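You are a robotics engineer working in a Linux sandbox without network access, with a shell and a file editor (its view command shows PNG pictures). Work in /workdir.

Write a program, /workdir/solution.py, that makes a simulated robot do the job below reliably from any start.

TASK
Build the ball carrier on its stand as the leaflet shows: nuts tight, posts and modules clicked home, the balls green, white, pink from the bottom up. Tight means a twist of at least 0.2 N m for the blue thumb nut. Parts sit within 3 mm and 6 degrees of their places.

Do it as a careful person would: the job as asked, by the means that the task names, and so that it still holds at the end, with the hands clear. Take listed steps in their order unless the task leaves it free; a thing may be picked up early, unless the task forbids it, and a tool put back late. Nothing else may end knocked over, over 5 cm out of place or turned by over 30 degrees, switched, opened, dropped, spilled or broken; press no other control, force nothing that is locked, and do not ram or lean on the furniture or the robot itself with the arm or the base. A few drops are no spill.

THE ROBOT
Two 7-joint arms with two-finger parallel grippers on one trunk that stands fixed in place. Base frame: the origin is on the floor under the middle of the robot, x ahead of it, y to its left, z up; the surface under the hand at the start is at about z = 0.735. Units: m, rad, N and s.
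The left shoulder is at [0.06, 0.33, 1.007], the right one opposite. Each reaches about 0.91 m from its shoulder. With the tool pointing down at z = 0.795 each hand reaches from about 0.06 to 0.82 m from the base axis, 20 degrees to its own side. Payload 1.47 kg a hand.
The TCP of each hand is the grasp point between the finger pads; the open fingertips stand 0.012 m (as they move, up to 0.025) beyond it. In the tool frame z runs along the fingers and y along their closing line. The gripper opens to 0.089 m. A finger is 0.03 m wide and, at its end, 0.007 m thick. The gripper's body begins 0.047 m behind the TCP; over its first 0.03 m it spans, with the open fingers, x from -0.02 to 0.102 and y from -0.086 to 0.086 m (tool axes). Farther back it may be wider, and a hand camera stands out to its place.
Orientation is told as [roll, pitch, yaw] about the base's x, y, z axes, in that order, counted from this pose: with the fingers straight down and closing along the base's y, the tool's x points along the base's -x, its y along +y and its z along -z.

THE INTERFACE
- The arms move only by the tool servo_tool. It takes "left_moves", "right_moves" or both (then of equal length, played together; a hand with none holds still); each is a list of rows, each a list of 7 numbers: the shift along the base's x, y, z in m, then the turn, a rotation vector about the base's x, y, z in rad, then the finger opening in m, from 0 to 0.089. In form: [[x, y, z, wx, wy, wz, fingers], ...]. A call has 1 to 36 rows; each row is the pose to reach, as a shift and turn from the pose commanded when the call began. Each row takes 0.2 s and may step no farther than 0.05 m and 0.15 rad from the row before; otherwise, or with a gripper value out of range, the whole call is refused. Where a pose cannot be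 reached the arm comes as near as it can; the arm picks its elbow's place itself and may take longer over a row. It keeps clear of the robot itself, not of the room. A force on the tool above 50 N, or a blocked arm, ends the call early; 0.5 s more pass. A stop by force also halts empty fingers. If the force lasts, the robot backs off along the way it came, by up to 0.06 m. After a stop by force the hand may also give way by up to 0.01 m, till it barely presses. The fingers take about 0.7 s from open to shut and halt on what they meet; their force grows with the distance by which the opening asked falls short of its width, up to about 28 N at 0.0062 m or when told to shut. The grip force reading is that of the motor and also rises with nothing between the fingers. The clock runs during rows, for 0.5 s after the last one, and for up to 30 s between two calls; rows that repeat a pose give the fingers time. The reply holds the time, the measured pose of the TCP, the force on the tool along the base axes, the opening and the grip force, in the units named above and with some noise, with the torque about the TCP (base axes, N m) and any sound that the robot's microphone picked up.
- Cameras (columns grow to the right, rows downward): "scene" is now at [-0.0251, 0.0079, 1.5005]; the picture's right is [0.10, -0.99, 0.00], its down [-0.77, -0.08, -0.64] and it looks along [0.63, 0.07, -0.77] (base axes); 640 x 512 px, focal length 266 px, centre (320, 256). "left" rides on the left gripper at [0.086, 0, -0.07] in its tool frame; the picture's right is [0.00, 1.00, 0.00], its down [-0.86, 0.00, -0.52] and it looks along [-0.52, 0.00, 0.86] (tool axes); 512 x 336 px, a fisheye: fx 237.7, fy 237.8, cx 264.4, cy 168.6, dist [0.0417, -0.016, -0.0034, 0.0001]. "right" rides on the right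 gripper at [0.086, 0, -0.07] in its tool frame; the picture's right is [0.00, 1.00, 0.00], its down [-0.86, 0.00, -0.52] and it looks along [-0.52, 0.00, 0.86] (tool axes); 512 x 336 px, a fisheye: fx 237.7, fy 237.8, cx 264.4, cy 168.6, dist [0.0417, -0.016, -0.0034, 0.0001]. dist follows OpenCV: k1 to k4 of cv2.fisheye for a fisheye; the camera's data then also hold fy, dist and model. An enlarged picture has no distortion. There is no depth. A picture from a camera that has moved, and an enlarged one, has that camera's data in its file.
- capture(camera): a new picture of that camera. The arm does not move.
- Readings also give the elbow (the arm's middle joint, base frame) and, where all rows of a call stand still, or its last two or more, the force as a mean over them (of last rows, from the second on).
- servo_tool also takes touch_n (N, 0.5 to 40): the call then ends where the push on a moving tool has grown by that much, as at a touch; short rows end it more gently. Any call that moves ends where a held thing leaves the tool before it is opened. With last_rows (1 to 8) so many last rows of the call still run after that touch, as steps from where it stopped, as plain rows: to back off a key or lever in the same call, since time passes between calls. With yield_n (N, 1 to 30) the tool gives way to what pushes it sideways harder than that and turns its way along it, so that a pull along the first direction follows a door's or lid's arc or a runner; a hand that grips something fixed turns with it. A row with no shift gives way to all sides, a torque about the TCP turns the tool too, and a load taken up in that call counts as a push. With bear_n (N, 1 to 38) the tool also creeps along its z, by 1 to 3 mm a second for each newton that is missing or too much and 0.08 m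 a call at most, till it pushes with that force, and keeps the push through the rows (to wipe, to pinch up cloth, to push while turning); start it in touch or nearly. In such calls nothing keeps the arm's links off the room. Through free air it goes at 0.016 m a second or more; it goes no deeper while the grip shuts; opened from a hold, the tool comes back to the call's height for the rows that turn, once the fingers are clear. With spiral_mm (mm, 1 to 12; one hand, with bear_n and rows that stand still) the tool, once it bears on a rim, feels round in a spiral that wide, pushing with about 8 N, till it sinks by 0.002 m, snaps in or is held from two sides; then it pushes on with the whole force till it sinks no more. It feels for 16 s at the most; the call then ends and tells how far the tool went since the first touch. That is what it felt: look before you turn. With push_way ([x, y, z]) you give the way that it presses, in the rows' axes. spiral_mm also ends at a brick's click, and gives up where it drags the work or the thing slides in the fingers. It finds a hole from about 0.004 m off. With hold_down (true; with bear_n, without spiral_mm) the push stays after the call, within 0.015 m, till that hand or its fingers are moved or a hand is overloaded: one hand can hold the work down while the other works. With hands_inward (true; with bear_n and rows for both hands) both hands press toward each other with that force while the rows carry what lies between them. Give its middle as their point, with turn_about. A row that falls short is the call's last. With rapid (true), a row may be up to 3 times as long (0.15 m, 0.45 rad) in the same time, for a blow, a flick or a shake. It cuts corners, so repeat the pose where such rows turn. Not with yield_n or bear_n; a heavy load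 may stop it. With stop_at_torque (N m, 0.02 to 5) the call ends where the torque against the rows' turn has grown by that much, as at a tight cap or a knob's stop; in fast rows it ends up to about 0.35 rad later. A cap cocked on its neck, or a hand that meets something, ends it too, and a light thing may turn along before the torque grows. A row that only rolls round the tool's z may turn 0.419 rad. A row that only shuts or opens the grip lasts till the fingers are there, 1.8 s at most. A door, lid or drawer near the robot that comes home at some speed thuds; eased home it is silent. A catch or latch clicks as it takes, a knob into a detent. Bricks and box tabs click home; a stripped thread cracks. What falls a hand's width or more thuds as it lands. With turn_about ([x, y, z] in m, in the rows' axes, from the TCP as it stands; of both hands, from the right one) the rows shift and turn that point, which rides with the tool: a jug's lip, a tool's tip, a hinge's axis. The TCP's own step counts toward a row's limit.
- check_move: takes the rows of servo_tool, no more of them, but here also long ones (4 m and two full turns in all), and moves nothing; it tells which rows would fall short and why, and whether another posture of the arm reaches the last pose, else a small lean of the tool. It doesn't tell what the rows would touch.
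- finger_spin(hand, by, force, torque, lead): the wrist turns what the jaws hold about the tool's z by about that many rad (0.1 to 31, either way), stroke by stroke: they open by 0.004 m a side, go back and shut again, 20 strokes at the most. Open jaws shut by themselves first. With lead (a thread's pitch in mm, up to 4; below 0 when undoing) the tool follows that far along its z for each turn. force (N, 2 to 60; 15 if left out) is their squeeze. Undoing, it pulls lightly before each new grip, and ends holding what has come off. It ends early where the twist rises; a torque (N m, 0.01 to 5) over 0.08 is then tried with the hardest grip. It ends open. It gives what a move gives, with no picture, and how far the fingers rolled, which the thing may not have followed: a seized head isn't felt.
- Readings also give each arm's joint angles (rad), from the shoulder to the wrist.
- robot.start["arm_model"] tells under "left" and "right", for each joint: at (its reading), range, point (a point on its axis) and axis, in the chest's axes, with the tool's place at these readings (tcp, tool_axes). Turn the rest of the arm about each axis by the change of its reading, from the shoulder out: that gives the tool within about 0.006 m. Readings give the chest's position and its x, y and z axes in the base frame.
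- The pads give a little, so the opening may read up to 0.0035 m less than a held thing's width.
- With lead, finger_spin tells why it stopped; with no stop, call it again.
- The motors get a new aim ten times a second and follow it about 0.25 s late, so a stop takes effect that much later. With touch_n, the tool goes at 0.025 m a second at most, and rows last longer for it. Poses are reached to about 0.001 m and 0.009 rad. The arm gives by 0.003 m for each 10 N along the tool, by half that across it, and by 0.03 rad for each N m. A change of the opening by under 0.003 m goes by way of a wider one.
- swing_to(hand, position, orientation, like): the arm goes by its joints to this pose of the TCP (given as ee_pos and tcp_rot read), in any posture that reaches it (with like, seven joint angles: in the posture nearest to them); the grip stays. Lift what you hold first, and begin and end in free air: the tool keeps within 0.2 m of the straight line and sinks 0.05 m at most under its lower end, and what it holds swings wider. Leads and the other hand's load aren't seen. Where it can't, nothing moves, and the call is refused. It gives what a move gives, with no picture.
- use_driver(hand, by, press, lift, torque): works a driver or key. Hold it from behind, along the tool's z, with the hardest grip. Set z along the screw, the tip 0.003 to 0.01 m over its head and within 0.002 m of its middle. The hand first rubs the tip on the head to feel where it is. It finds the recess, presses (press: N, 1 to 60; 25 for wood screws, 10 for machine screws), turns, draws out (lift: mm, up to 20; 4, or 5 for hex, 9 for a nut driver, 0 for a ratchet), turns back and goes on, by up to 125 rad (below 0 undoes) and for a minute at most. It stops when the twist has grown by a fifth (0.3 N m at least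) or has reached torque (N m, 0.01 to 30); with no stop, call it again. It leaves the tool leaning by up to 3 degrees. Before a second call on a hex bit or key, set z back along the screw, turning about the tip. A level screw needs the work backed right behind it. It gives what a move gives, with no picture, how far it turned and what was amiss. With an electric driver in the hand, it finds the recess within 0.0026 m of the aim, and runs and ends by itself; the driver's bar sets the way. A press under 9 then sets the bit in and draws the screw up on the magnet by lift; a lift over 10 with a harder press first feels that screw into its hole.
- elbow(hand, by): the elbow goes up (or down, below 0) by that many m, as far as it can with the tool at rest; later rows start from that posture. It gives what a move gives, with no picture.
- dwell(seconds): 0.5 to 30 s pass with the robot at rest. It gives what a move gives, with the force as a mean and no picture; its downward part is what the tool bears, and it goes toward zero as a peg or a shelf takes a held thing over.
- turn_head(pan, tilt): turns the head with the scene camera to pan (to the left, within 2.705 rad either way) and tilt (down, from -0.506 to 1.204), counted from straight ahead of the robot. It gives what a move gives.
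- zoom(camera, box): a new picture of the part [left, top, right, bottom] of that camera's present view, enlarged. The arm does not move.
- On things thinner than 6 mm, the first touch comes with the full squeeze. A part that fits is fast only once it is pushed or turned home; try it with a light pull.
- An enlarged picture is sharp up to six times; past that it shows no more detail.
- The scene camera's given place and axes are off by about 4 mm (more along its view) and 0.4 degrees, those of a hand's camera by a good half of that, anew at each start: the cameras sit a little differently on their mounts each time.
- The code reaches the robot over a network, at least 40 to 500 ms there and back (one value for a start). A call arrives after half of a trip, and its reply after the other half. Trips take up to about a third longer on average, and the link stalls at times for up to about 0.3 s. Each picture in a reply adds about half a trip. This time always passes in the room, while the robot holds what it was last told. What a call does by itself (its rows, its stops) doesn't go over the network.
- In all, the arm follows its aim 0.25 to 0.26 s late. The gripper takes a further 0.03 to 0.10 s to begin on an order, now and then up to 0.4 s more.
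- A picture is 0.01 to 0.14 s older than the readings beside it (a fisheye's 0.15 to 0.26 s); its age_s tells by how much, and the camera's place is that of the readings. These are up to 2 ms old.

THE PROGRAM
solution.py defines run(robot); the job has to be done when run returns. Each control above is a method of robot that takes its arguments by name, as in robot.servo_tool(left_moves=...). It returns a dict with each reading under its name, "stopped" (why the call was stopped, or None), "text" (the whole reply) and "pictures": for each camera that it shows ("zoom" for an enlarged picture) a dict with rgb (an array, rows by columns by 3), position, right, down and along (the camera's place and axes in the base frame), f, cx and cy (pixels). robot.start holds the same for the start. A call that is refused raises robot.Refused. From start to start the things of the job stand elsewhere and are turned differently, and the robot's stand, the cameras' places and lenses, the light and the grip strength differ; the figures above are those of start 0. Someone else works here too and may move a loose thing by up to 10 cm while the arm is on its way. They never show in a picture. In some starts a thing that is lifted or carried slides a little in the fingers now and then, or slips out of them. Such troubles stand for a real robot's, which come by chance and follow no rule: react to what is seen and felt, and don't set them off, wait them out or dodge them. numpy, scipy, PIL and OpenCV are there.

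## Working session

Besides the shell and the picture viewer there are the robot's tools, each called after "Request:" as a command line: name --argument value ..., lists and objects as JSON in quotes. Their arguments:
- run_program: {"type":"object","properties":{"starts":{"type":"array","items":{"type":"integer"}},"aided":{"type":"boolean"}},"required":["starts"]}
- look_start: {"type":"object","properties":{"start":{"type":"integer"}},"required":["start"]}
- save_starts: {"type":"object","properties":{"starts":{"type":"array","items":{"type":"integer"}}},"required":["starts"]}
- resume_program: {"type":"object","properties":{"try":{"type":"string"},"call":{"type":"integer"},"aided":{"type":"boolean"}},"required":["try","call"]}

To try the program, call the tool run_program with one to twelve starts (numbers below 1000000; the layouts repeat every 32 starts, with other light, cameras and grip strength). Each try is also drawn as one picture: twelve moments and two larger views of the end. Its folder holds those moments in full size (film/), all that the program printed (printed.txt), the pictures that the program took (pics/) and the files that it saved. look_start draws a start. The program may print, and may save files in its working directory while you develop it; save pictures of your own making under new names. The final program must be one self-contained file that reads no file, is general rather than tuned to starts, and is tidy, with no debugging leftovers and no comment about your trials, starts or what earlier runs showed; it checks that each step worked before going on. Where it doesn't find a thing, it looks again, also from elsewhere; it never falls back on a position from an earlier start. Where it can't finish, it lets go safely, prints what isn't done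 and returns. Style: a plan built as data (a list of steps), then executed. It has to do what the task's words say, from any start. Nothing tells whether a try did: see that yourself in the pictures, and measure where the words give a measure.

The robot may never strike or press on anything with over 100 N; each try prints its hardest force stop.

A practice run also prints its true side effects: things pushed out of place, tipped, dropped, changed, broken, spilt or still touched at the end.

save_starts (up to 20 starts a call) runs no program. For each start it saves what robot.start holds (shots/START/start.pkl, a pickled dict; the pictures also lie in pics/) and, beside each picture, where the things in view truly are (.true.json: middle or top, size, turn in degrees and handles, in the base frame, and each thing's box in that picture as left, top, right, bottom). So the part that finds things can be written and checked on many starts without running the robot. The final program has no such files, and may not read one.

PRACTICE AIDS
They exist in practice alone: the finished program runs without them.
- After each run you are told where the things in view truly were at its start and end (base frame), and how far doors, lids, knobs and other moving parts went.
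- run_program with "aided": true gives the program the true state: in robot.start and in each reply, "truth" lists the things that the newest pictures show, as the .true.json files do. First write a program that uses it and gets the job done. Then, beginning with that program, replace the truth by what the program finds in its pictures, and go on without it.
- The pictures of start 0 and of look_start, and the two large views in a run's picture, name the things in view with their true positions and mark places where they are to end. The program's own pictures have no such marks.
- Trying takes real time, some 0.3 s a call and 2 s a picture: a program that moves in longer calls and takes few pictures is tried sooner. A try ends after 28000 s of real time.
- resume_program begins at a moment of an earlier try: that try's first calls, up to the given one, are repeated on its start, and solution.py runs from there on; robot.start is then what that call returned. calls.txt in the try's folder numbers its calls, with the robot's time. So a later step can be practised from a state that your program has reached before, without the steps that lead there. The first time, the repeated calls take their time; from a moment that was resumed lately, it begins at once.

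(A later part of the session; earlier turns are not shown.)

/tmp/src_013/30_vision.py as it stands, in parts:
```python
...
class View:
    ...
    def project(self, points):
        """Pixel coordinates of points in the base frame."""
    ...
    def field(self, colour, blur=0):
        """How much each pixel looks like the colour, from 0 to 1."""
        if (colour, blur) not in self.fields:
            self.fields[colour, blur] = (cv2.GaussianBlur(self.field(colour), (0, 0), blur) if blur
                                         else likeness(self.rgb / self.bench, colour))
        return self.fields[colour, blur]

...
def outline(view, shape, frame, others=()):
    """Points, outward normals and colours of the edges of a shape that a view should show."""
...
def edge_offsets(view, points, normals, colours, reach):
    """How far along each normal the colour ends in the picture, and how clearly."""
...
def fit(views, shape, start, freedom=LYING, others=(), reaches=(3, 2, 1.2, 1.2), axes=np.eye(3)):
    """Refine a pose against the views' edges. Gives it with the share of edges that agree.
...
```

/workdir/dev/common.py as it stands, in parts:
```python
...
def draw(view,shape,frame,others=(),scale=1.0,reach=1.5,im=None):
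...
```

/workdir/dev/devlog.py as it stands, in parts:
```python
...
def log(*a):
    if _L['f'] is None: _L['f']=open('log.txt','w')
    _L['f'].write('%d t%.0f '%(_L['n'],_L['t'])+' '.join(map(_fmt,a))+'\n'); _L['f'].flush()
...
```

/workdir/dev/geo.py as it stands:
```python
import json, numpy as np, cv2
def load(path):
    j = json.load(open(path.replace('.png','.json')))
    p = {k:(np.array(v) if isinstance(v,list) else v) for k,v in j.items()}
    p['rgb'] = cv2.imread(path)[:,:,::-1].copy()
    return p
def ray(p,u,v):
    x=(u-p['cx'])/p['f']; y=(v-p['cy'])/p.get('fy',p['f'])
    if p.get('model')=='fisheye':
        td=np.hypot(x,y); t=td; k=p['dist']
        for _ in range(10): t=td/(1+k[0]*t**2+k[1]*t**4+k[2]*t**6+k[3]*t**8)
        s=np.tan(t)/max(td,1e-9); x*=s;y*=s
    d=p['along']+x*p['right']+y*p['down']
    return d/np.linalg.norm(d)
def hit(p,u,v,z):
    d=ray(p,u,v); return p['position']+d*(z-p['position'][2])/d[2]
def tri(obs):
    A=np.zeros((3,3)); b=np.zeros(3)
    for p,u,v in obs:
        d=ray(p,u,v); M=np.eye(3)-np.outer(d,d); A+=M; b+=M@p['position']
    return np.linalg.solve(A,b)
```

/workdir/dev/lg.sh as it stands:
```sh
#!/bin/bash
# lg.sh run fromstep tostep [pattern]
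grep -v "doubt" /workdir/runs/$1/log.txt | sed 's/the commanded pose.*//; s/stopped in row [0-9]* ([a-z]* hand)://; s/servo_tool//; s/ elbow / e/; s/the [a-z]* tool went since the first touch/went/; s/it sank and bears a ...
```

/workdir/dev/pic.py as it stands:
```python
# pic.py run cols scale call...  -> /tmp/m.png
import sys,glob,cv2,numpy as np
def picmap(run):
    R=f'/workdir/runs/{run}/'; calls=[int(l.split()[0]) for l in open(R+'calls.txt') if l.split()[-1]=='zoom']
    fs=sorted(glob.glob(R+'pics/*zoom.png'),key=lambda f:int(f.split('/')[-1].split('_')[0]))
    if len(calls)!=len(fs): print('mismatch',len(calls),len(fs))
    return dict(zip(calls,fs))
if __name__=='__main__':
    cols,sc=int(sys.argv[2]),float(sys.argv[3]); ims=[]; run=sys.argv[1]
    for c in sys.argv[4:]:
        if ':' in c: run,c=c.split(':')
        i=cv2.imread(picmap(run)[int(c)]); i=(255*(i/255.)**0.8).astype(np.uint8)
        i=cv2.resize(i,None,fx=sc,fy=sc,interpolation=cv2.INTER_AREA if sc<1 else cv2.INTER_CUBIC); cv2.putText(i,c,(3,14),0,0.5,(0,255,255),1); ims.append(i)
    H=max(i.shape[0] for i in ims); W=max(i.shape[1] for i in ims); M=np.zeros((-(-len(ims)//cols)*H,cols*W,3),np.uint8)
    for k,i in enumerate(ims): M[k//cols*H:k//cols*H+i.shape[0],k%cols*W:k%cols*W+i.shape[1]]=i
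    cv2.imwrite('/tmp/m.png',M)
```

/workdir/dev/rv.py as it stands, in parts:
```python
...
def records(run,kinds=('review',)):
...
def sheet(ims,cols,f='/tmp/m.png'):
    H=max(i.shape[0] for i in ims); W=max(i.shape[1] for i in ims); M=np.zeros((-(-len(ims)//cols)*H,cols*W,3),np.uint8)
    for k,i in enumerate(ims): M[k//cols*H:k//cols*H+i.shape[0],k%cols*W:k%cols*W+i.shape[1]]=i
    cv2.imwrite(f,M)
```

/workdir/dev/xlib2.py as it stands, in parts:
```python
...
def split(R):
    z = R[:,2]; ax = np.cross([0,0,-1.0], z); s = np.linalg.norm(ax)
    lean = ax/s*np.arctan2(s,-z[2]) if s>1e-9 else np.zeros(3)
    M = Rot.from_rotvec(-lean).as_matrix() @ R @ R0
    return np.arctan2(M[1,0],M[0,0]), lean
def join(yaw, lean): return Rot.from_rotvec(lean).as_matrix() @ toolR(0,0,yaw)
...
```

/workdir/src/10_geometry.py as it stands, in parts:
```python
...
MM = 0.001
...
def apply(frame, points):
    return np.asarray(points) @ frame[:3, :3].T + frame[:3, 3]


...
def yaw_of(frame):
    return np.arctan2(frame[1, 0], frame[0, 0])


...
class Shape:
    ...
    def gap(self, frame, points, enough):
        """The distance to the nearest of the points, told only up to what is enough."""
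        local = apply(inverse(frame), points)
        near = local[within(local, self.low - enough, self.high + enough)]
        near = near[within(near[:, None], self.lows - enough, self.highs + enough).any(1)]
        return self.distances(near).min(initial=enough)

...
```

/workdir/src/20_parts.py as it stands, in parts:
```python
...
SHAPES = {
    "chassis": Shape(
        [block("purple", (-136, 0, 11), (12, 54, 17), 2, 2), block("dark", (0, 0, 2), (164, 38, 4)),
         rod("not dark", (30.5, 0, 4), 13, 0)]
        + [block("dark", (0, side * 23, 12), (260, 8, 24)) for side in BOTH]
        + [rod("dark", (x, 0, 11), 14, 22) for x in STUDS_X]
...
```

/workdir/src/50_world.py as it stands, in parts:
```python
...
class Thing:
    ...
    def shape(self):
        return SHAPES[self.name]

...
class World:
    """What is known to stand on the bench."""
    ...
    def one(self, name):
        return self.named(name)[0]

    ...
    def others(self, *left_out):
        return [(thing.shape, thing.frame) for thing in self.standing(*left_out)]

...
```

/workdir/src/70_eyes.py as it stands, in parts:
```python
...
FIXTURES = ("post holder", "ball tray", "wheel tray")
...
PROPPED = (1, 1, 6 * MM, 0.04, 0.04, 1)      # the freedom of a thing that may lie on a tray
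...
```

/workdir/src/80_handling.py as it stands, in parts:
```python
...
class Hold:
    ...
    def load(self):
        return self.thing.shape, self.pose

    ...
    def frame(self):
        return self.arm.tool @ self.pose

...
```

View /tmp/m.png

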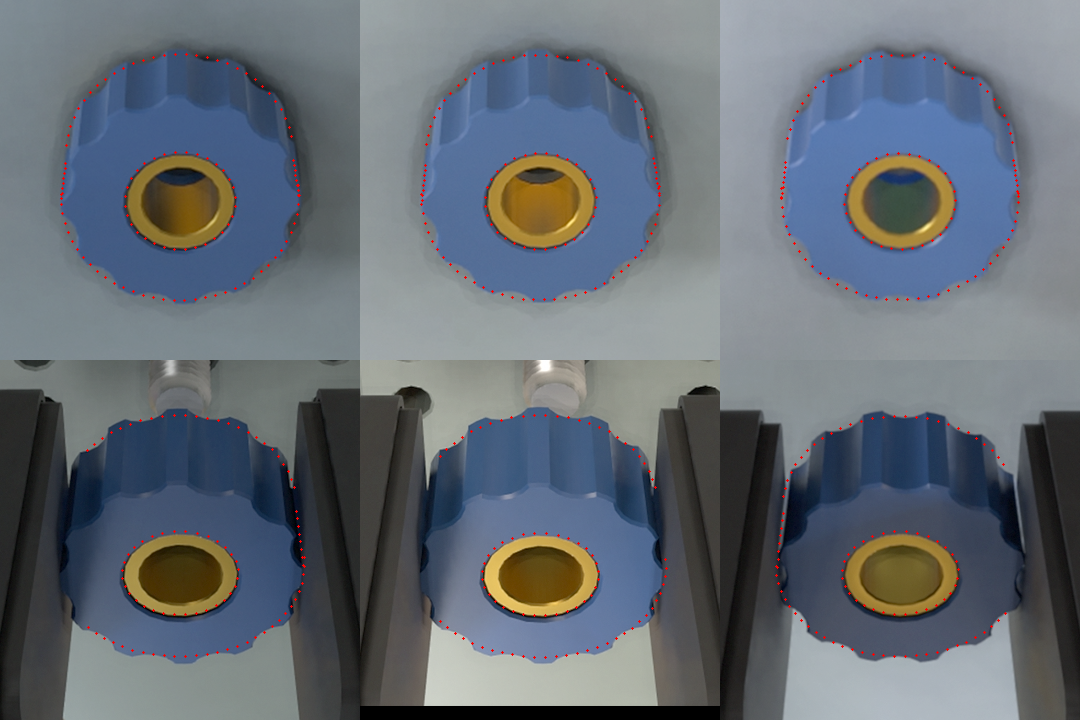

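```bash
cd /workdir && for s in 0 2 9 11 17; do echo "== $s"; grep -h " closed " runs/017_start$s/log.txt | awk '{printf "%s/%s%s ", $4,$5,$6}' | cut -c1-700; echo; done; grep -h " closed " runs/01[12]_start*/log.txt | awk '{printf "%s/%s%s ", $4,$5,$6}' | cut -c1-500; grep -n "set_fingers" runs/011_start5/solution.py | head; cat dev/r_exp.py | head -60
```

```text
== 0
70.10/70.00(27.50) 26.00/26.00(27.80) 65.00/64.40(28.00) 51.90/52.00(27.40) 54.00/54.00(27.50) 13.90/14.00(16.70) 13.80/14.00(20.40) 70.20/70.00(27.60) 26.30/26.00(27.30) 25.10/26.00(27.60) 29.90/29.10(23.10) 24.70/24.00(27.40) 52.00/52.00(27.70) 48.50/48.00(22.10) 12.10/11.80(20.40) 12.10/11.80(21.60) 12.20/11.80(19.80) 11.90/11.80(19.70) 64.90/64.40(27.10) 65.00/64.40(22.80) 51.80/52.00(26.80) 51.70/52.00(27.30) 

== 2
13.80/14.00(20.40) 48.50/48.00(27.30) 54.20/54.00(28.00) 13.50/14.00(27.70) 14.00/14.00(21.50) 70.10/70.00(27.30) 25.20/26.00(27.40) 32.10/26.00(28.10) 32.10/26.00(27.80) 32.00/26.00(27.30) 32.00/26.00(27.80) 32.10/26.00(28.10) 32.30/26.00(27.80) 30.20/29.10(23.30) 30.50/29.10(27.30) 29.90/29.10(22.90) 30.10/29.10(22.50) 30.20/29.10(28.20) 24.60/24.00(27.10) 24.70/24.00(27.40) 24.70/24.00(27.40) 24.80/24.00(21.90) 24.80/24.00(27.60) 24.70/24.00(22.70) 52.10/52.00(27.40) 51.80/52.00(27.70) 51.60/52.00(27.90) 54.10/52.00(24.20) 51.90/52.00(27.60) 52.30/52.00(22.10) 

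== 9
25.90/26.00(22.90) 65.00/64.40(24.40) 54.10/54.00(22.30) 14.30/14.00(21.30) 14.10/14.00(20.10) 69.70/70.00(22.10) 26.00/26.00(21.00) 26.10/26.00(21.70) 30.00/29.10(27.70) 52.00/52.00(21.80) 48.10/48.00(22.70) 12.00/11.80(20.90) 12.10/11.80(21.70) 11.80/11.80(19.60) 12.10/11.80(20.40) 65.00/64.40(24.80) 64.80/64.40(22.20) 51.70/52.00(16.60) 51.80/52.00(16.90) 51.50/52.00(17.00) 

== 11
51.90/52.00(16.50) 52.20/52.00(17.90) 48.20/48.00(16.70) 54.10/54.00(18.00) 14.10/14.00(14.30) 13.60/14.00(13.60) 53.80/54.00(18.60) 24.80/26.00(13.60) 25.90/26.00(16.00) 29.90/29.10(18.90) 24.80/24.00(18.70) 52.20/52.00(17.70) 51.90/52.00(17.20) 48.00/48.00(17.30) 11.90/11.80(16.50) 11.90/11.80(16.20) 12.20/11.80(16.60) 12.00/11.80(16.20) 64.90/64.40(18.20) 64.80/64.40(18.30) 51.60/52.00(14.40) 51.50/52.00(14.40) 51.70/52.00(13.60) 17.50/17.70(16.20) 

== 17
14.10/14.00(16.70) 51.80/52.00(18.90) 54.00/54.00(22.30) 13.90/14.00(17.00) 14.10/14.00(16.90) 70.20/70.00(21.90) 25.20/26.00(16.40) 25.20/26.00(16.80) 25.10/26.00(16.50) 25.10/26.00(16.80) 25.10/26.00(16.40) 25.20/26.00(17.10) 25.30/26.00(16.90) 25.60/26.00(16.50) 25.20/26.00(16.90) 30.30/29.10(27.80) 29.80/29.10(22.50) 30.20/29.10(27.70) 30.10/29.10(24.00) 30.10/29.10(22.70) 24.80/24.00(22.50) 24.80/24.00(22.10) 24.50/24.00(22.30) 24.80/24.00(22.20) 25.10/24.00(22.30) 24.70/24.00(22.00) 52.00/52.00(22.40) 51.90/52.00(22.20) 52.10/52.00(21.90) 52.20/52.00(22.70) 52.10/52.00(21.10) 51.80/52.00(22.30) 

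53.80/54.00(17.10) 54.10/54.00(25.00) 13.90/14.00(19.50) 14.00/14.00(19.80) 69.70/70.00(24.90) 25.60/25.60(22.20) 25.40/25.60(22.30) 26.10/25.60(27.30) 
806:    def set_fingers(self, opening, rows=1):
1408:        arm.set_fingers(move.pick.width - SQUEEZE)
1447:        arm.set_fingers(hold.width + 2 * MM + spare)
1634:                        if not a.parked: a.aim=a.tool; a.set_fingers(a.width+0.01); a.slide(backed(a.aim,0.05))
def run(robot):
    link=Link(robot); arm=Arm(link,'right'); rng=np.random.default_rng(2)
    c=arm.aim
    def go(d,r=(0,0,0),rows=None,still=1):
        t=moved(c,np.array(d)*MM,np.array(r)*1e-3)
        arm.follow(glide(arm.aim,t,rows or 0.03),still=still)
        return np.r_[(arm.tool[:3,3]-c[:3,3])/MM,turn_between(c,arm.tool)*1e3]
    seq=list(np.arange(0,3.1,0.25))+list(np.arange(2.75,-1.6,-0.25))
    print('x',' '.join('%.2f:%.1f'%(s,go([s,0,0])[0]) for s in seq))
    print('jump',' '.join('%.2f:%.1f'%(s,go([s,0,0])[0]) for s in (5,5.4,0,0.4,5.4,0.4,5.6,0.6,10.3,-3.3,10.3,-3.3,7.7,2.2,7.7,2.2,0)))
    print('rows',' '.join('%.2f:%.1f'%(s,go([s,0,0],rows=0.0013)[0]) for s in (5.4,0.4,5.4,0.4,10.3,-3.3,10.3,-3.3,0)))
    print('zmove',' '.join('%.1f,%.1f,%.1f'%tuple(go([0,0,s],rows=0.003)[:3]) for s in (5.4,0.4,-10.3,3.3,0)))
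    print('rot',' '.join('%d:%.0f'%(s,go([0,0,0],[s,0,0])[3]) for s in (2,4,6,8,10,12,14,16,12,8,4,0,-4,-8,30,0,34,4)))
```

```bash
cd /workdir && dev/lg.sh 017_start3 0 1 | head -24 | cut -c1-250; grep -n "out of reach" runs/017_start3/log.txt | head -2 | cut -c1-500; echo; dev/lg.sh 017_start7 0 1 | tail -22 | cut -c1-250;  grep -n "out of reach" runs/017_start7/log.txt | head -2 | cut -c1-500
```

```text
38 t95 === STEP 0 chassis real 114
42 t101 MOVE wheelset left 0 0.01 [519.5 193.7 -0.0 y33.0] to [301.9 190.6 0.0 y90.0]
45 t111 inspect wheelset 0.62 [519.8 194.4 0.0 y33.4] [519.5 193.7 -0.0 y33.0]
48 t117 closed 14.00 14.00 (15.60) (0.36 -0.29 -0.30) e(0.67 -2.19 -0.93)
52 t123 review [302.1 190.4 30.3 y89.8 t0.1,0.1] kept 0.64 [301.7 191.1 30.3 y89.9] slid 0.64 [301.7 190.8 30.8 y89.8 t-0.7,0.3] 14.00
54 t126 above [301.9 190.9 12.7 y89.9 t0.0,0.1] [301.9 190.6 0.0 y90.0]
55 t129    >   TOUCH
55 t129 lowered 0.42 [301.8 190.4 0.4 y89.9] (-0.50 -0.50 0.40) (0.01 -0.04 0.01)
61 t138 MOVE battery left 0 0.00 [581.1 -77.8 -0.0 y32.0] to [261.9 -269.4 0.0 y0.0]
64 t148 inspect battery 0.90 [582.1 -77.7 -0.0 y32.0] [581.1 -77.8 -0.0 y32.0]
67 t154 closed 51.60 52.00 (17.10) (-0.15 0.36 -0.05) e(2.43 4.02 1.81)
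70 t162    >  left hand out of reach, approached as far as the arm can: row 20 (row 20: the arm would meet the other arm; short by 0.02 m and 0.035 rad)
70 t162 TROUBLE out of reach
74 t170 review [581.4 -77.1 30.2 y32.0 t0.2,-0.2] kept 0.84 [581.1 -76.6 30.3 y31.8 t0.2,-0.3] slid 0.88 [582.1 -76.0 29.7 y31.7 t2.2,-3.8] 51.60
76 t173 above [582.2 -78.0 12.7 y31.8 t0.2,-0.3] [582.1 -77.7 -0.0 y32.0]
77 t175    >   TOUCH
77 t175 lowered -0.33 [582.2 -77.9 -0.3 y31.8 t0.2,-0.3] (0.00 -0.60 0.00) (0.01 -0.01 0.01)
85 t186 MOVE battery left 0 0.00 [582.1 -77.7 -0.0 y32.0] to [261.9 -269.4 0.0 y0.0]
88 t195 inspect battery 0.91 [581.9 -77.5 -0.0 y32.1] [582.1 -77.7 -0.0 y32.0]
91 t200 closed 52.00 52.00 (16.70) (0.32 0.11 -0.15) e(6.06 4.11 1.04)
94 t207    >  left hand out of reach, approached as far as the arm can: row 19 (row 19: the arm would meet the other arm; short by 0.02 m and 0.035 rad)
94 t207 TROUBLE out of reach
98 t216 review [582.0 -76.9 29.9 y31.7 t-0.3,-0.0] kept 0.84 [581.6 -76.2 29.9 y31.4 t-0.2,-0.1] slid 0.87 [582.7 -75.6 29.3 y31.2 t1.7,-3.7] 52.00
100 t219 above [581.7 -76.7 12.8 y32.0 t-0.2,-0.1] [581.9 -77.5 -0.0 y32.1]
17:70 t162    > servo_tool left hand out of reach, approached as far as the arm can: row 20 (row 20: the arm would meet the other arm; short by 0.02 m and 0.035 rad)
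18:70 t162 TROUBLE out of reach

76 t173    >  left hand out of reach, approached as far as the arm can: row 3 (row 3: the arm would meet the other arm; short by 0.033 m and 0.105 rad)
76 t173 TROUBLE out of reach
78 t175    >  left hand out of reach, approached as far as the arm can: row 1 (row 1: the arm would meet the other arm; short by 0.01 m and 0.0 rad)
79 t176    >  left hand out of reach, approached as far as the arm can: row 3 (row 3: the arm would meet the other arm; short by 0.031 m and 0.0 rad)
80 t178    >  left hand out of reach, approached as far as the arm can: row 3 (row 3: the arm would meet the other arm; short by 0.035 m and 0.105 rad)
80 t178 TROUBLE out of reach
82 t180    >  left hand out of reach, approached as far as the arm can: row 1 (row 1: the arm would meet the other arm; short by 0.01 m and 0.0 rad)
83 t181    >  left hand out of reach, approached as far as the arm can: row 3 (row 3: the arm would meet the other arm; short by 0.03 m and 0.0 rad)
84 t182    >  left hand out of reach, approached as far as the arm can: row 3 (row 3: the arm would meet the other arm; short by 0.035 m and 0.105 rad)
84 t182 TROUBLE out of reach
86 t184    >  left hand out of reach, approached as far as the arm can: row 1 (row 1: the arm would meet the other arm; short by 0.011 m and 0.0 rad)
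87 t185    >  left hand out of reach, approached as far as the arm can: row 3 (row 3: the arm would meet the other arm; short by 0.032 m and 0.0 rad)
88 t187    >  left hand out of reach, approached as far as the arm can: row 3 (row 3: the arm would meet the other arm; short by 0.035 m and 0.105 rad)
88 t187 TROUBLE out of reach
90 t189    >  left hand out of reach, approached as far as the arm can: row 1 (row 1: the arm would meet the other arm; short by 0.01 m and 0.0 rad)
91 t190    >  left hand out of reach, approached as far as the arm can: row 3 (row 3: the arm would meet the other arm; short by 0.031 m and 0.0 rad)
92 t191    >  left hand out of reach, approached as far as the arm can: row 3 (row 3: the arm would meet the other arm; short by 0.034 m and 0.105 rad)
92 t191 TROUBLE out of reach
94 t193    >  left hand out of reach, approached as far as the arm can: row 1 (row 1: the arm would meet the other arm; short by 0.01 m and 0.0 rad)
95 t194    >  left hand out of reach, approached as far as the arm can: row 3 (row 3: the arm would meet the other arm; short by 0.032 m and 0.0 rad)
96 t196    >  left hand out of reach, approached as far as the arm can: row 3 (row 3: the arm would meet the other arm; short by 0.036 m and 0.105 rad)
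96 t196 TROUBLE out of reach
20:75 t172    > servo_tool left hand out of reach, approached as far as the arm can: row 4 (row 4: the arm would meet the other arm; short by 0.027 m and 0.0 rad)
21:76 t173    > servo_tool left hand out of reach, approached as far as the arm can: row 3 (row 3: the arm would meet the other arm; short by 0.033 m and 0.105 rad)
```

```bash
cd /workdir && dev/lg.sh 017_start0 18 19 | head -12; dev/lg.sh 017_start0 0 1 'inspect|TROUB|found|MOVE' ; dev/lg.sh 017_start11 1 2 'inspect|TROUB|found|MOVE'; dev/lg.sh 017_start5 5 6 'inspect|TROUB|found|MOVE'; grep -h inspect runs/017_start*/log.txt | awk '{n=$4; s=$5; if ($5 ~ /frame|ball/) {n=$4"_"$5; s=$6}; a[n]=a[n]" "s} END {for (k in a) print k, a[k]}' | sed 's/ 0\./ /g'
```

```text
563 t1494 === STEP 18 pink ball real 1231
567 t1501 MOVE pink ball right 0 1.74 [619.7 -308.6 -0.0 y0.3] to None
570 t1511 inspect pink ball 0.30 [615.8 -301.9 -0.0 y-0.0] [619.7 -308.6 -0.0 y0.3]
570 t1511 TROUBLE the pink ball is not where it was
576 t1522 found pink ball [619.6 -308.6 -0.0 y0.0]
576 t1522 MOVE pink ball right 0 1.74 [619.6 -308.6 -0.0 y0.0] to None
579 t1533 inspect pink ball 0.31 [615.4 -301.8 0.0 y-0.0] [619.6 -308.6 -0.0 y0.0]
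579 t1533 TROUBLE the pink ball is not where it was
585 t1544 found pink ball [619.5 -308.6 -0.0 y-0.0]
585 t1544 MOVE pink ball right 0 1.74 [619.5 -308.6 -0.0 y-0.0] to None
588 t1554 inspect pink ball 0.33 [615.7 -301.8 -0.0 y-0.0] [619.5 -308.6 -0.0 y-0.0]
588 t1554 TROUBLE the pink ball is not where it was
43 t114 MOVE deck left 0 0.09 [524.7 -42.6 -0.0 y-90.6] to [382.6 579.0 0.0 y90.0]
46 t126 inspect deck 0.82 [526.2 -43.7 -0.0 y-90.5] [524.7 -42.6 -0.0 y-90.6]
63 t160 MOVE nut left 0 0.03 [595.1 -12.3 -0.0 y0.3] to [482.6 59.0 0.0 y0.0]
66 t169 inspect nut 0.78 [596.3 -13.0 0.0 y0.0] [595.1 -12.3 -0.0 y0.3]
82 t197 MOVE purple frame left 0 0.06 [671.2 234.9 -0.0 y49.5] to [382.6 79.0 0.0 y0.0]
85 t206 inspect purple frame 0.80 [673.4 234.8 0.0 y49.9] [671.2 234.9 -0.0 y49.5]
101 t238 MOVE white ball right 0 0.11 [660.8 -23.9 -0.0 y0.3] to [382.6 -261.0 0.0 y0.0]
104 t251 inspect white ball 0.70 [662.9 -23.1 -0.0 y-0.0] [660.8 -23.9 -0.0 y0.3]
119 t281 MOVE chassis left 0 0.00 [535.7 255.6 -0.0 y-87.3] to None
122 t291 inspect chassis 0.41 [536.6 258.3 0.0 y-87.3] [535.7 255.6 -0.0 y-87.3]
122 t291 TROUBLE the chassis is not where it was
128 t303 found chassis [535.6 255.7 -0.0 y-87.3]
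128 t303 MOVE chassis left 0 0.00 [535.6 255.7 -0.0 y-87.3] to None
131 t316 inspect chassis 0.44 [536.7 255.0 0.0 y92.7] [535.6 255.7 -0.0 y-87.3]
131 t316 TROUBLE the chassis is not where it was
137 t328 found chassis [535.7 255.7 -0.0 y-87.3]
137 t328 MOVE chassis left 0 0.00 [535.7 255.7 -0.0 y-87.3] to None
140 t342 inspect chassis 0.47 [536.6 255.5 0.0 y-87.4] [535.7 255.7 -0.0 y-87.3]
115 t251 MOVE wheelset left 0 1.34 [534.6 443.4 0.0 y13.3] to None
118 t258 inspect wheelset 0.43 [528.3 458.9 0.0 y12.9] [534.6 443.4 0.0 y13.3]
118 t258 TROUBLE the wheelset is not where it was
124 t266 found wheelset [549.2 365.5 -0.0 y13.1]
124 t266 MOVE wheelset left 0 1.34 [549.2 365.5 -0.0 y13.1] to None
127 t276 inspect wheelset 0.69 [549.5 365.2 0.0 y13.0] [549.2 365.5 -0.0 y13.1]
233 t640 MOVE nut left 10 3.97 [584.4 -14.8 -0.0 y-0.0] to [362.3 -80.6 -0.0 y0.0]
236 t657 inspect nut 0.71 [584.0 -15.3 0.0 y-0.0] [584.4 -14.8 -0.0 y-0.0]
236 t657 TROUBLE the nut lies otherwise than was planned for
242 t666 TROUBLE no hand can bring the nut
244 t666 TROUBLE no hand can bring the nut
246 t666 TROUBLE no hand can bring the nut
248 t666 TROUBLE no hand can bring the nut
250 t666 TROUBLE no hand can bring the nut
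battery  93 90 90 90 90 90 90 94 93 92 92 92 93 93 93 93 93 93 91 92 61 53 63 57 90 91 91 91 90 91 89 93 89
purple_frame  80 81 81 80 68 69 68
cross  72
wheelset  74 75 63 66 72 43 69 61 79 75 65 66 66 77 67 76 62 71 73 73 83
nut  78 78 77 70 57 74 58 76 78 78 78 77 80 78 79 77 78 78 80 77 69 71 70 70 70 71 79 71 78 79 76
pink_ball  30 31 33 31 33 33 93 79 78 91 91 94 94 93 89 68
motor  87 66 87 81 81 80 80 81 80 79 78 78 77 78 78 75
green_ball  95 95 88 90
white_ball  70 73 71 67 86 93 76
deck  82 92 80 80 82 73 84 82 89 70
teal_frame  79 75 77 76 70 76
headlamp  74 76 74 76 75 76 75 77 75 80 78 79 73 74 75 74 74 73 81 75 0 78 76 77 77 85
receiver  79 69 85 79 85 76 82 81
post  77 80 79 99 83 91 91 98 94 95 92 99 09 03 87 92 92 98 51 76 74 98
chassis  41 44 47 55 52 57 57 59 55 54
```

```bash
cd /workdir && cat > /tmp/a.py <<'E'
exec(open('/workdir/dev/rv.py').read())
ims=[]
R=[r for r in records('017_start0',('inspect',)) if r['n'] in (570,122,131)]+[r for r in records('017_start2',('inspect',)) if r['n'] in (339,)]
for r in R:
    im=draw(r['view'],SHAPES[r['name']],r['frames'][0]); ims.append(cv2.resize(im,None,fx=520/max(im.shape),fy=520/max(im.shape)))
sheet(ims,2)
w=pickle.load(open('runs/017_start0/world18.pkl','rb'))
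for t in w:
    if t[2]!='built': print(t[0],t[1][:3,3],np.degrees(yaw_of(t[1])))
E
python /tmp/a.py
```

```text
stand [0.62 0.11 0.73] -90.38669889559107
leaflet [0.76 0.15 0.74] -2.913475338510769
leaflet [0.77 0.91 0.73] 0.1967282273590714
post holder [ 0.68 -0.19  0.73] 89.93922355384076
ball tray [ 0.61 -0.19  0.74] 89.99908881800424
wheel tray [0.66 0.38 0.74] 90.05161058893131
pink ball [ 0.62 -0.31  0.73] 0.25158148617246945
cross [0.53 0.48 0.73] 63.9945282408076
gear [0.54 0.61 0.74] 0.2515803748977343
```

View /tmp/m.png

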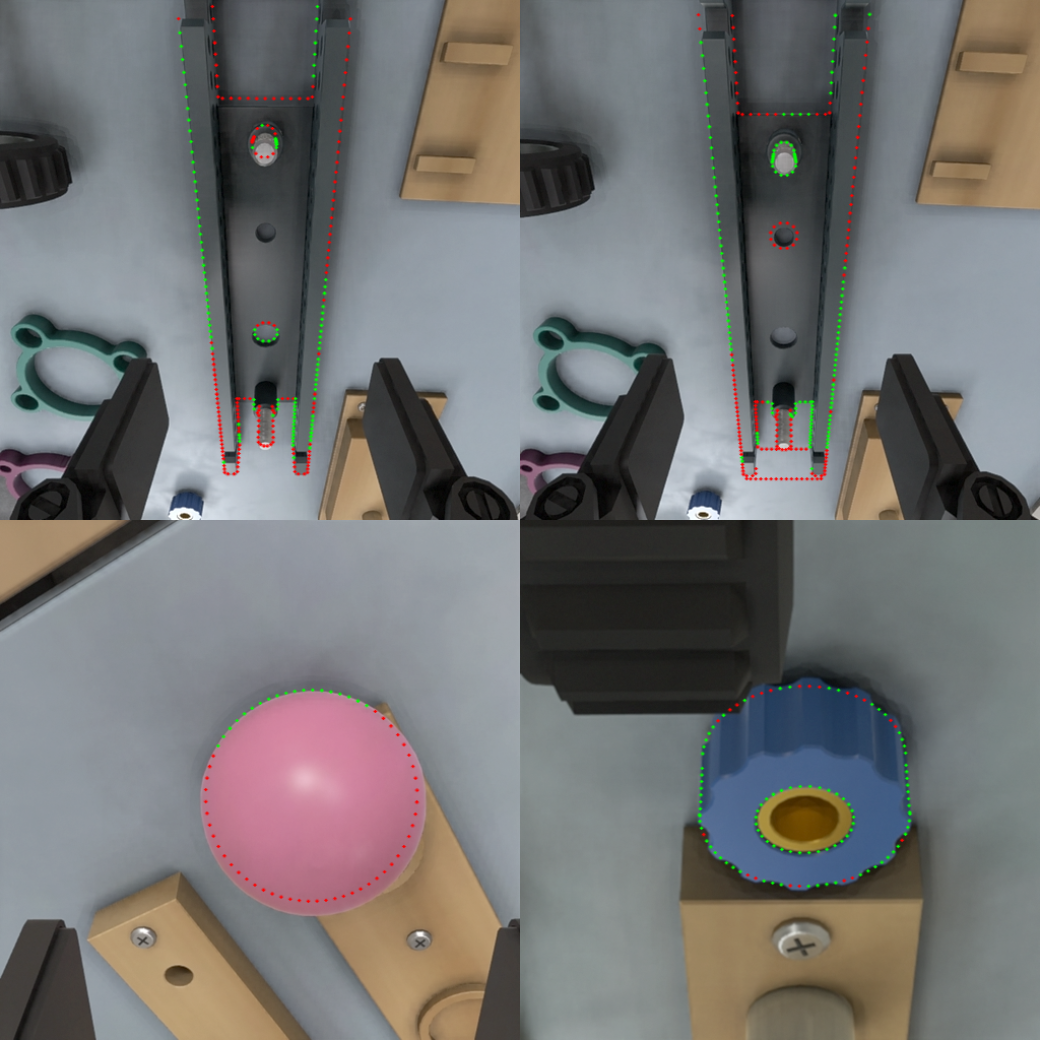

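```bash
cd /workdir && cat > /tmp/a.py <<'E'
exec(open('/workdir/dev/rv.py').read())
r=[r for r in records('017_start0',('inspect',)) if r['n'] in (570,)][0]
W=World(); W.things=[Thing(*t) for t in pickle.load(open('runs/017_start0/world18.pkl','rb'))]
t=W.one('pink ball'); f=r['frames'][0]
for tray in map(W.one,FIXTURES): print(tray.name,tray.frame[:3,3]*1000,tray.shape.gap(tray.frame,apply(f,t.shape.skin),0.02))
print(fit([r['view']],t.shape,f,PROPPED[:3]+(1e-5,)*3,W.others(t)))
print(fit([r['view']],t.shape,f,(1,1,1)+(1e-5,)*3,W.others(t),(6,4,3,2,1.2,1.2)))
E
python /tmp/a.py; python - <<'E'
import json,glob
for s in range(20):
    for f in glob.glob(f'/workdir/shots/{s}/pics/*scene*.true.json'):
        d=json.load(open(f)); d=d if isinstance(d,list) else d.get('things',d)
        print(s,' '.join('%s:%.0f'%(t['name'].split()[0][:5]+t['name'].split()[-1][:2],(t.get('middle') or t.get('top'))[2]*1000-735) for t in d))
E
```

```text
post holder [ 684.52 -189.86  735.  ] 0.02
ball tray [ 613.25 -190.42  735.  ] -0.0018978795175914574
wheel tray [657.68 384.01 735.  ] 0.02
(array([[ 1.  , -0.  , -0.  ,  0.62],
       [ 0.  ,  1.  ,  0.  , -0.3 ],
       [ 0.  , -0.  ,  1.  ,  0.74],
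       [ 0.  ,  0.  ,  0.  ,  1.  ]]), 0.296875)
(array([[ 1.  ,  0.  , -0.  ,  0.62],
       [-0.  ,  1.  ,  0.  , -0.3 ],
       [ 0.  , -0.  ,  1.  ,  0.74],
       [ 0.  ,  0.  ,  0.  ,  1.  ]]), 0.296875)Traceback (most recent call last):
  File "<stdin>", line 5, in <module>
  File "<stdin>", line 5, in <genexpr>
TypeError: 'NoneType' object is not subscriptable
```

```bash
cd /workdir && cat >> /tmp/a.py <<'E'
v=r['view']; print(v.bench)
P,N,C=outline(v,t.shape,f,W.others(t)); o,w=edge_offsets(v,P,N,C,6*MM); print(len(P),np.round(o/MM,1),np.round(w,1))
rel=v.rgb/v.bench; r_,g_,b_=np.moveaxis(np.log(rel),-1,0); c=v.project(apply(f,t.shape.middle)).astype(int)
for dy in (-120,-60,0,60,100,120): print(dy,[round(float(x[c[1]+dy,c[0]]),2) for x in (r_-b_,g_-(r_+b_)/2,rel.mean(-1))])
sheet([v.picture['rgb'][...,::-1],np.repeat((v.field('pink')*255).astype(np.uint8)[...,None],3,2)],2)
E
python /tmp/a.py | tail -14; python - <<'E'
import json,glob
d=json.load(open(glob.glob('/workdir/shots/0/pics/*scene*.true.json')[0])); print(json.dumps(d)[:700])
E
```

```text
       [ 0.  ,  0.  ,  0.  ,  1.  ]]), 0.296875)
(array([[ 1.  ,  0.  , -0.  ,  0.62],
       [-0.  ,  1.  ,  0.  , -0.3 ],
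       [ 0.  , -0.  ,  1.  ,  0.74],
       [ 0.  ,  0.  ,  0.  ,  1.  ]]), 0.296875)
[145.92 155.56 162.21]
64 [ 2.3  2.5  2.7  2.9  3.1  3.2  3.3  3.4  3.6  3.6  3.7  3.7  3.7  3.7  3.7  3.7  3.6  3.4  3.4  3.3  3.2  3.2  3.1  2.9  2.8  2.6  2.3  2.1  1.4  1.6  1.9  2.1  2.2  1.7  1.6  1.2  1.1  0.8  0.7
  0.6  0.3  0.2  0.1  0.  -0.  -0.1 -0.2 -0.1 -0.1 -0.2 -0.1 -0.2 -0.1 -0.2 -0.   0.   0.1  0.2  0.4  0.6  0.8  1.1  1.2  1.3] [1. 1. 1. 1. 1. 1. 1. 1. 1. 1. 1. 1. 1. 1. 1. 1. 1. 1. 1. 1. 1. 1. 1. 1. 1. 1. 1. 1. 1. 1. 1. 1. 1. 1. 1. 1. 1. 1. 1. 1. 1. 1. 1. 1. 1. 1. 1. 1. 1. 1. 1. 1. 1. 1. 1. 1. 1. 1. 1. 1. 1. 1. 1. 1.]
-120 [0.04, -0.06, 0.65]
-60 [0.45, -0.4, 1.03]
0 [0.41, -0.32, 1.08]
60 [0.47, -0.4, 0.89]
100 [0.5, -0.38, 0.78]
120 [0.09, -0.04, 0.6]
{"time_s": 0.0, "things": [{"name": "cart chassis", "centre": [0.537, 0.263, 0.758], "size": [0.272, 0.054, 0.046], "yaw": -87.0, "tilt": 0, "foot_top_z": [0.735, 0.781], "box": [226, 257, 305, 276]}, {"name": "wheelset", "centre": [0.432, 0.363, 0.763], "size": [0.055, 0.116, 0.055], "yaw": -1.0, "tilt": 0, "foot_top_z": [0.735, 0.79], "box": [207, 276, 248, 296]}, {"name": "wheelset", "centre": [0.661, 0.462, 0.765], "size": [0.055, 0.116, 0.055], "yaw": -41.0, "tilt": 2, "foot_top_z": [0.735, 0.795], "box": [209, 221, 236, 247]}, {"name": "cart deck", "centre": [0.526, -0.042, 0.743], "size": [0.26, 0.07, 0.016], "yaw": -91.0, "tilt": 0, "foot_top_z": [0.735, 0.751], "box": [314, 267, 390
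```

View /tmp/m.png

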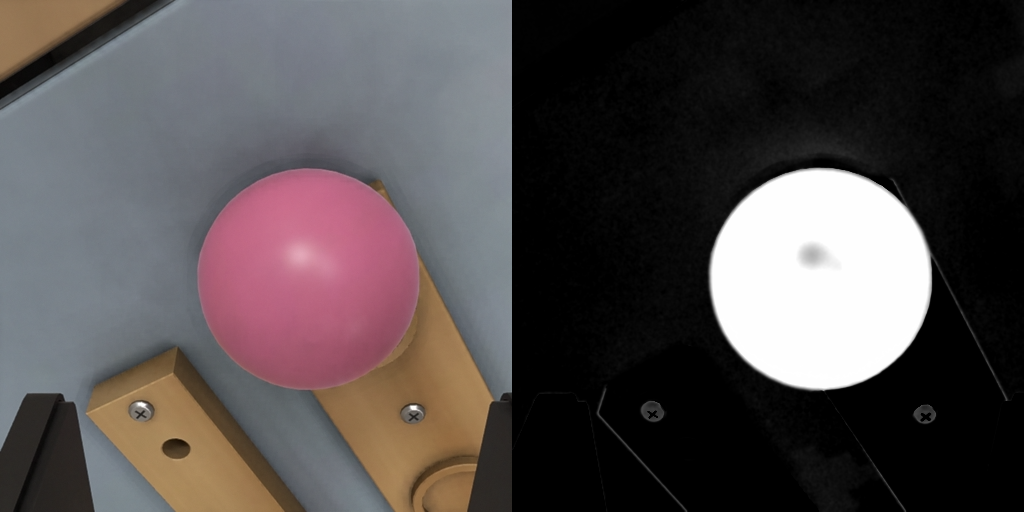

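```bash
cd /workdir && python - <<'E'
import json,glob
for s in range(20):
    for f in glob.glob(f'/workdir/shots/{s}/pics/*scene*.true.json'):
        d=json.load(open(f))['things']
        print(s,len(d),'; '.join('%s %s foot %.0f tilt %s'%(t['name'],t['centre'][:2],t['foot_top_z'][0]*1000-735,t.get('tilt')) for t in d if t['foot_top_z'][0]>0.7356 or t.get('tilt',0)>0 and 'ball' not in t['name']))
E
dev/lg.sh 017_start2 0 1 | grep -v "above\|lowered\|TOUCH" | cut -c1-150; grep -n "thud" runs/017_start*/log.txt | cut -c1-150; grep -n "pop" runs/017_start*/log.txt | cut -c1-150
```

```text
0 16 wheelset [0.661, 0.462] foot 0 tilt 2; pink cargo ball [0.613, -0.305] foot 8 tilt 0
1 16 
2 16 wheelset [0.568, 0.331] foot 0 tilt 2; wheelset [0.645, 0.292] foot 0 tilt 2; white cargo ball [0.563, -0.108] foot 8 tilt 0
3 16 wheelset [0.548, 0.484] foot -1 tilt 87; wheelset [0.521, 0.194] foot -2 tilt 86
4 16 wheelset [0.713, 0.268] foot -2 tilt 176
5 16 wheelset [0.583, 0.337] foot -3 tilt 7
6 16 wheelset [0.775, 0.379] foot -11 tilt 38
7 16 wheelset [0.631, 0.383] foot 0 tilt 2; wheelset [0.558, 0.291] foot 3 tilt 2; green cargo ball [0.498, -0.273] foot 2 tilt 11
8 16 wheelset [0.531, 0.58] foot 0 tilt 2; wheelset [0.569, 0.361] foot -8 tilt 113
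9 16 wheelset [0.608, 0.341] foot 3 tilt 2
10 16 wheelset [0.654, 0.53] foot 0 tilt 2; wheelset [0.658, 0.391] foot 3 tilt 2
11 16 wheelset [0.715, 0.274] foot -8 tilt 161
12 16 wheelset [0.545, 0.315] foot -4 tilt 22
13 16 wheelset [0.608, 0.391] foot 3 tilt 2
14 16 wheelset [0.55, 0.579] foot -6 tilt 105; wheelset [0.438, 0.571] foot -2 tilt 4; pink cargo ball [0.513, -0.14] foot 8 tilt 0
15 16 wheelset [0.708, 0.295] foot -3 tilt 96
16 16 wheelset [0.584, 0.366] foot 0 tilt 2
17 16 
18 16 wheelset [0.629, 0.309] foot -2 tilt 94
19 16 wheelset [0.461, 0.48] foot -6 tilt 166; wheelset [0.678, 0.373] foot -3 tilt 7
38 t99 === STEP 0 chassis real 115
42 t105 MOVE wheelset left 0 0.00 [644.5 293.3 -0.0 y176.4] to [351.7 79.7 0.0 y90.0]
45 t116 inspect wheelset 0.77 [644.0 292.4 2.6 y-2.1 t2.0,-0.1] [644.5 293.3 -0.0 y176.4]
48 t122 closed 13.80 14.00 (20.40) (-1.01 0.67 -0.16) e(-6.24 -7.48 -0.36)
52 t131 review [351.2 79.6 29.5 y90.2 t0.0,0.1] kept 0.65 [350.5 79.2 29.6 y90.2 t0.0,-0.2] slid 0.69 [350.7 79.4 29.3 y90.2 t0.5,-0.6] 13.80
61 t145 MOVE receiver right 0 0.00 [647.4 12.9 -0.0 y61.6] to [311.7 279.7 0.0 y0.0]
64 t157 inspect receiver 0.76 [648.8 11.3 -0.0 y60.7] [647.4 12.9 -0.0 y61.6]
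67 t163 closed 48.50 48.00 (27.30) (0.10 -0.52 -0.45) e(1.01 -3.35 0.78)
70 t171    >   the held thing left the tool
70 t171 TROUBLE  the held thing left the tool; 
76 t180 found receiver [327.7 262.3 0.0 y146.5]
76 t180 MOVE chassis left 0 0.00 [466.0 244.7 -0.0 y-81.7] to None
79 t190 inspect chassis 0.59 [467.6 243.9 0.0 y-81.8] [466.0 244.7 -0.0 y-81.7]
82 t198 closed 54.20 54.00 (28.00) (-0.07 -0.49 0.80) e(0.28 4.48 0.19)
85 t202 review [496.9 110.6 44.5 y-90.0 t-0.1,-0.2] kept 0.54 [496.0 110.1 44.6 y-90.1 t-0.4,-0.2] slid 0.54 [496.0 110.1 44.7 y-90.1 t-0.4,-0.2] 54.2
86 t202 sight stand 0.79 [572.4 108.9 0.0 y-90.6] [571.7 109.7 0.0 y-90.0]
89 t209 seated False [572.3 109.5 22.6 y-90.7 t-0.1,-0.1] [572.4 108.9 22.0 y-90.6]
92 t212 verify 0.77 [573.0 109.5 23.0 y-90.4 t-0.1,0.1] [572.4 108.9 22.0 y-90.6]
runs/017_start0/log.txt:274:541 t1445    > servo_tool heard: thud heard: thud
runs/017_start11/log.txt:256:608 t1386    > servo_tool heard: thud heard: thud
runs/017_start2/log.txt:381:853 t1696    > servo_tool heard: thud heard: thud
runs/017_start5/log.txt:262:493 t1187    > servo_tool heard: thud / stopped in row 15 (right hand): the held thing left the tool heard: thud
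runs/017_start5/log.txt:303:554 t1301    > servo_tool heard: thud heard: thud
runs/017_start5/log.txt:314:574 t1346    > servo_tool heard: thud heard: thud
runs/017_start9/log.txt:296:538 t1516    > servo_tool heard: thud heard: thud
runs/017_start11/log.txt:283:665 t1497    > servo_tool heard: pop, pop / stopped in row 11 (left hand): TOUCH heard: pop, pop
runs/017_start13/log.txt:339:598 t1256    > servo_tool heard: pop heard: pop
```

```bash
cd /workdir && dev/lg.sh 017_start11 14 20 | grep -v "review" | cut -c1-170; dev/lg.sh 017_start13 13 14 | head -24 | cut -c1-170
```

```text
548 t1257 === STEP 14 teal frame real 1095
552 t1262 MOVE teal frame left 0 0.00 [417.3 105.4 -0.0 y72.4] to None
555 t1270 inspect teal frame 0.75 [417.4 105.2 0.0 y72.3] [417.3 105.4 -0.0 y72.4]
558 t1275 closed 64.90 64.40 (18.20) (-0.15 -0.16 -0.93) e(2.08 1.32 -0.72)
563 t1288 sight deck 0.80 [622.8 61.1 46.0 y-89.0] [621.8 59.7 46.0 y-89.0]
565 t1291 above [621.3 80.7 234.5 y-89.2 t-0.3,-0.0] [622.4 81.1 126.0 y-89.0]
566 t1298 lowered 43.96 [622.4 80.8 170.0 y-89.2 t-0.3,-0.0] (-0.90 0.90 -1.50) (-0.02 0.02 -0.01)
566 t1298 seated False [622.4 80.8 170.0 y-89.2 t-0.3,-0.0] [622.4 81.1 126.0 y-89.0]
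569 t1301 verify 0.78 [622.0 80.9 127.5 y-89.2 t-0.4,-4.0] [622.4 81.1 126.0 y-89.0]
569 t1301 === STEP 15 purple frame real 1133
573 t1308 MOVE purple frame left 0 0.33 [417.7 278.4 -0.0 y65.3] to None
576 t1317 inspect purple frame 0.81 [419.0 277.7 0.0 y65.6] [417.7 278.4 -0.0 y65.3]
579 t1322 closed 64.80 64.40 (18.30) (0.26 -0.07 -0.53) e(0.75 -0.30 1.78)
584 t1334 sight deck 0.83 [622.7 61.0 46.0 y-89.1] [622.8 61.1 46.0 y-89.0]
586 t1338 above [623.3 82.2 235.0 y-88.8 t-0.2,0.0] [622.4 81.0 208.0 y-89.1]
587 t1342    >   TOUCH
587 t1342 lowered 0.08 [622.8 81.3 208.1 y-89.2 t-0.2,0.0] (1.20 -0.20 0.30) (-0.02 -0.01 0.01)
587 t1342 seated False [622.8 81.3 208.1 y-89.2 t-0.2,0.0] [622.4 81.0 208.0 y-89.1]
590 t1345 verify 0.82 [622.4 81.5 208.6 y-89.3 t-0.5,0.2] [622.4 81.0 208.0 y-89.1]
590 t1345 === STEP 16 green ball real 1170
594 t1352 MOVE green ball right 0 1.65 [623.3 -385.4 0.0 y0.5] to None
597 t1361 inspect green ball 0.95 [624.1 -384.4 0.0 y0.0] [623.3 -385.4 0.0 y0.5]
600 t1367 closed 51.60 52.00 (14.40) (-0.27 0.19 1.25) e(0.38 5.60 -1.68)
604 t1380 sight deck 0.86 [622.4 59.1 46.0 y-89.2] [622.7 61.0 46.0 y-89.1]
606 t1383 above [622.8 79.2 219.6 y-89.0 t0.2,-0.2] [622.2 79.1 56.0 y-89.2]
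607 t1385 lowered 148.44 [622.5 78.8 204.5 y-89.0 t0.2,-0.2] (-1.50 -0.80 -0.20) (0.01 0.01 0.01)
607 t1385 seated False [622.5 78.8 204.5 y-89.0 t0.2,-0.2] [622.2 79.1 56.0 y-89.2]
608 t1386    >  heard: thud
610 t1388 verify 0.92 [625.6 79.0 56.1 y-89.2 t0.0,1.4] [622.2 79.1 56.0 y-89.2]
610 t1388 === STEP 17 white ball real 1199
614 t1393 MOVE white ball right 0 1.63 [739.2 -267.9 -0.0 y0.5] to None
617 t1403 inspect white ball 0.71 [740.5 -267.2 0.0 y0.0] [739.2 -267.9 -0.0 y0.5]
620 t1408 closed 51.50 52.00 (14.40) (0.25 -0.08 -0.25) e(1.05 2.30 0.13)
623 t1418 sight deck 0.84 [621.8 59.7 46.0 y-89.2] [622.4 59.1 46.0 y-89.2]
625 t1421 above [622.6 79.8 220.1 y-89.4] [621.5 79.7 108.0 y-89.2]
626 t1423 lowered 96.42 [621.6 79.7 204.4 y-89.4] (-0.10 0.10 -0.80) (-0.01 0.02 0.00)
626 t1423 seated False [621.6 79.7 204.4 y-89.4] [621.5 79.7 108.0 y-89.2]
629 t1426 verify 0.52 [619.9 79.6 108.4 y-89.2 t0.0,-0.7] [621.5 79.7 108.0 y-89.2]
629 t1426 === STEP 18 pink ball real 1231
633 t1431 MOVE pink ball right 0 1.62 [505.8 -362.1 -0.0 y0.5] to None
636 t1441 inspect pink ball 0.93 [506.9 -361.6 0.0 y0.0] [505.8 -362.1 -0.0 y0.5]
639 t1447 closed 51.70 52.00 (13.60) (-1.06 0.29 0.55) e(0.13 -1.53 1.58)
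642 t1456 sight deck 0.78 [621.9 59.5 46.0 y-89.2] [621.8 59.7 46.0 y-89.2]
644 t1459 above [621.5 79.1 219.4 y-89.0] [621.6 79.5 160.0 y-89.2]
645 t1462 lowered 44.73 [621.8 79.3 204.7 y-89.0] (0.60 -0.50 0.10) (0.01 0.00 0.01)
645 t1462 seated False [621.8 79.3 204.7 y-89.0] [621.6 79.5 160.0 y-89.2]
648 t1465 verify 0.21 [622.8 81.0 159.7 y-89.2 t-0.6,0.5] [621.6 79.5 160.0 y-89.2]
648 t1465 === STEP 19 cross real 1263
652 t1470 MOVE cross left 0 0.04 [422.8 447.0 -0.0 y35.9] to None
655 t1477 inspect cross 0.72 [423.0 445.6 0.0 y36.2] [422.8 447.0 -0.0 y35.9]
658 t1483 closed 17.50 17.70 (16.20) (-0.01 0.39 -1.23) e(-1.19 -0.75 0.55)
662 t1491 sight deck 0.75 [622.2 61.1 46.0 y-89.1] [621.9 59.5 46.0 y-89.2]
664 t1495 above [621.6 80.0 235.0 y-89.3 t-0.1,-0.0] [621.9 81.1 218.0 y-89.1]
665 t1497    >  heard: pop, pop /  TOUCH heard: pop, pop
665 t1497 lowered 1.41 [622.2 80.4 219.4 y-89.3] (0.30 -0.20 0.00) (0.01 0.01 -0.01)
665 t1497 seated False [622.2 80.4 219.4 y-89.3] [621.9 81.1 218.0 y-89.1]
668 t1500 verify 0.90 [622.1 81.2 218.4 y-88.9 t-0.1,1.7] [621.9 81.1 218.0 y-89.1]
531 t1167 === STEP 13 post real 1112
535 t1172 MOVE post right 10 1.46 [631.7 -163.8 15.0 y90.1] to None
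538 t1181 inspect post 0.99 [633.0 -164.0 15.0 y90.1 t-0.1,0.1] [631.7 -163.8 15.0 y90.1]
541 t1187 closed 12.20 11.80 (19.70) (-1.00 0.53 -1.03) e(-4.80 12.95 2.36)
545 t1197 review [600.6 155.2 76.1 y-89.6 t-0.1,-0.0] kept 0.65 [599.5 153.2 75.8 y-89.6 t-0.0,-0.1] slid 0.53 [599.4 153.6 77.0 y-89.7 t0.2,-0.1] 12.20
546 t1197 sight deck 0.87 [573.1 159.8 46.0 y-89.5] [573.3 160.6 46.0 y-89.5]
548 t1200 above [600.2 154.5 68.0 y-89.6 t-0.0,-0.1] [598.4 153.9 55.5 y-89.5]
549 t1202    >  heard: snap /  TOUCH
549 t1202 lowered 5.50 [598.8 154.3 56.7 y-89.6 t-0.1,-0.2] (0.90 -0.50 -1.60) (-0.01 -0.05 -0.02)
550 t1204    >   TOUCH
550 t1204 lowered 5.50 [598.8 154.8 56.7 y-89.6 t0.1,-0.1] (-0.50 -0.20 -0.20) (0.06 -0.08 0.02)
551 t1206    >   TOUCH
551 t1206 lowered 5.40 [599.0 154.6 56.6 y-89.6 t0.0,-0.1] (-0.10 0.20 -0.10) (0.00 -0.02 -0.02)
552 t1206 foot True [599.0 154.6 56.6 y-89.6 t0.0,-0.1] [598.4 153.9 55.5 y-89.5]
556 t1211 review [599.1 151.8 72.3 y-89.5 t-0.1,-0.0] kept 0.36 [599.1 152.8 72.4 y-89.9 t0.1,0.2] slid 0.43 [606.4 158.7 72.4 y-89.1 t6.9,-7.9] 12.20
557 t1211 sight deck 0.20 [575.0 156.9 46.0 y-90.3] [573.1 159.8 46.0 y-89.5]
557 t1211 TROUBLE the deck could not be measured
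562 t1222 review [637.9 -169.0 54.1 y134.6 t0.4,0.1] kept 0.44 [636.3 -170.1 54.3 y135.5 t0.5,0.7] slid 0.63 [635.4 -174.4 54.6 y134.7 t0.3,1.4] 12.20
564 t1224    >   TOUCH
564 t1224 above [630.5 -163.4 53.3 y135.2 t0.2,0.8] [633.0 -164.0 15.0 y135.1 t-0.1,0.1]
565 t1225    >   TOUCH
565 t1225 lowered 37.93 [631.4 -163.9 53.0 y135.1 t0.2,0.9] (-0.60 0.80 -4.40) (0.07 0.28 -0.05)
569 t1228 review [633.7 -163.1 49.6 y135.1 t0.3,0.5] kept 0.68 [633.1 -161.9 49.4 y136.1 t0.4,1.2] slid 0.47 [632.7 -161.3 48.3 y135.3 t2.2,1.5] 12.50
571 t1231    >   TOUCH
```

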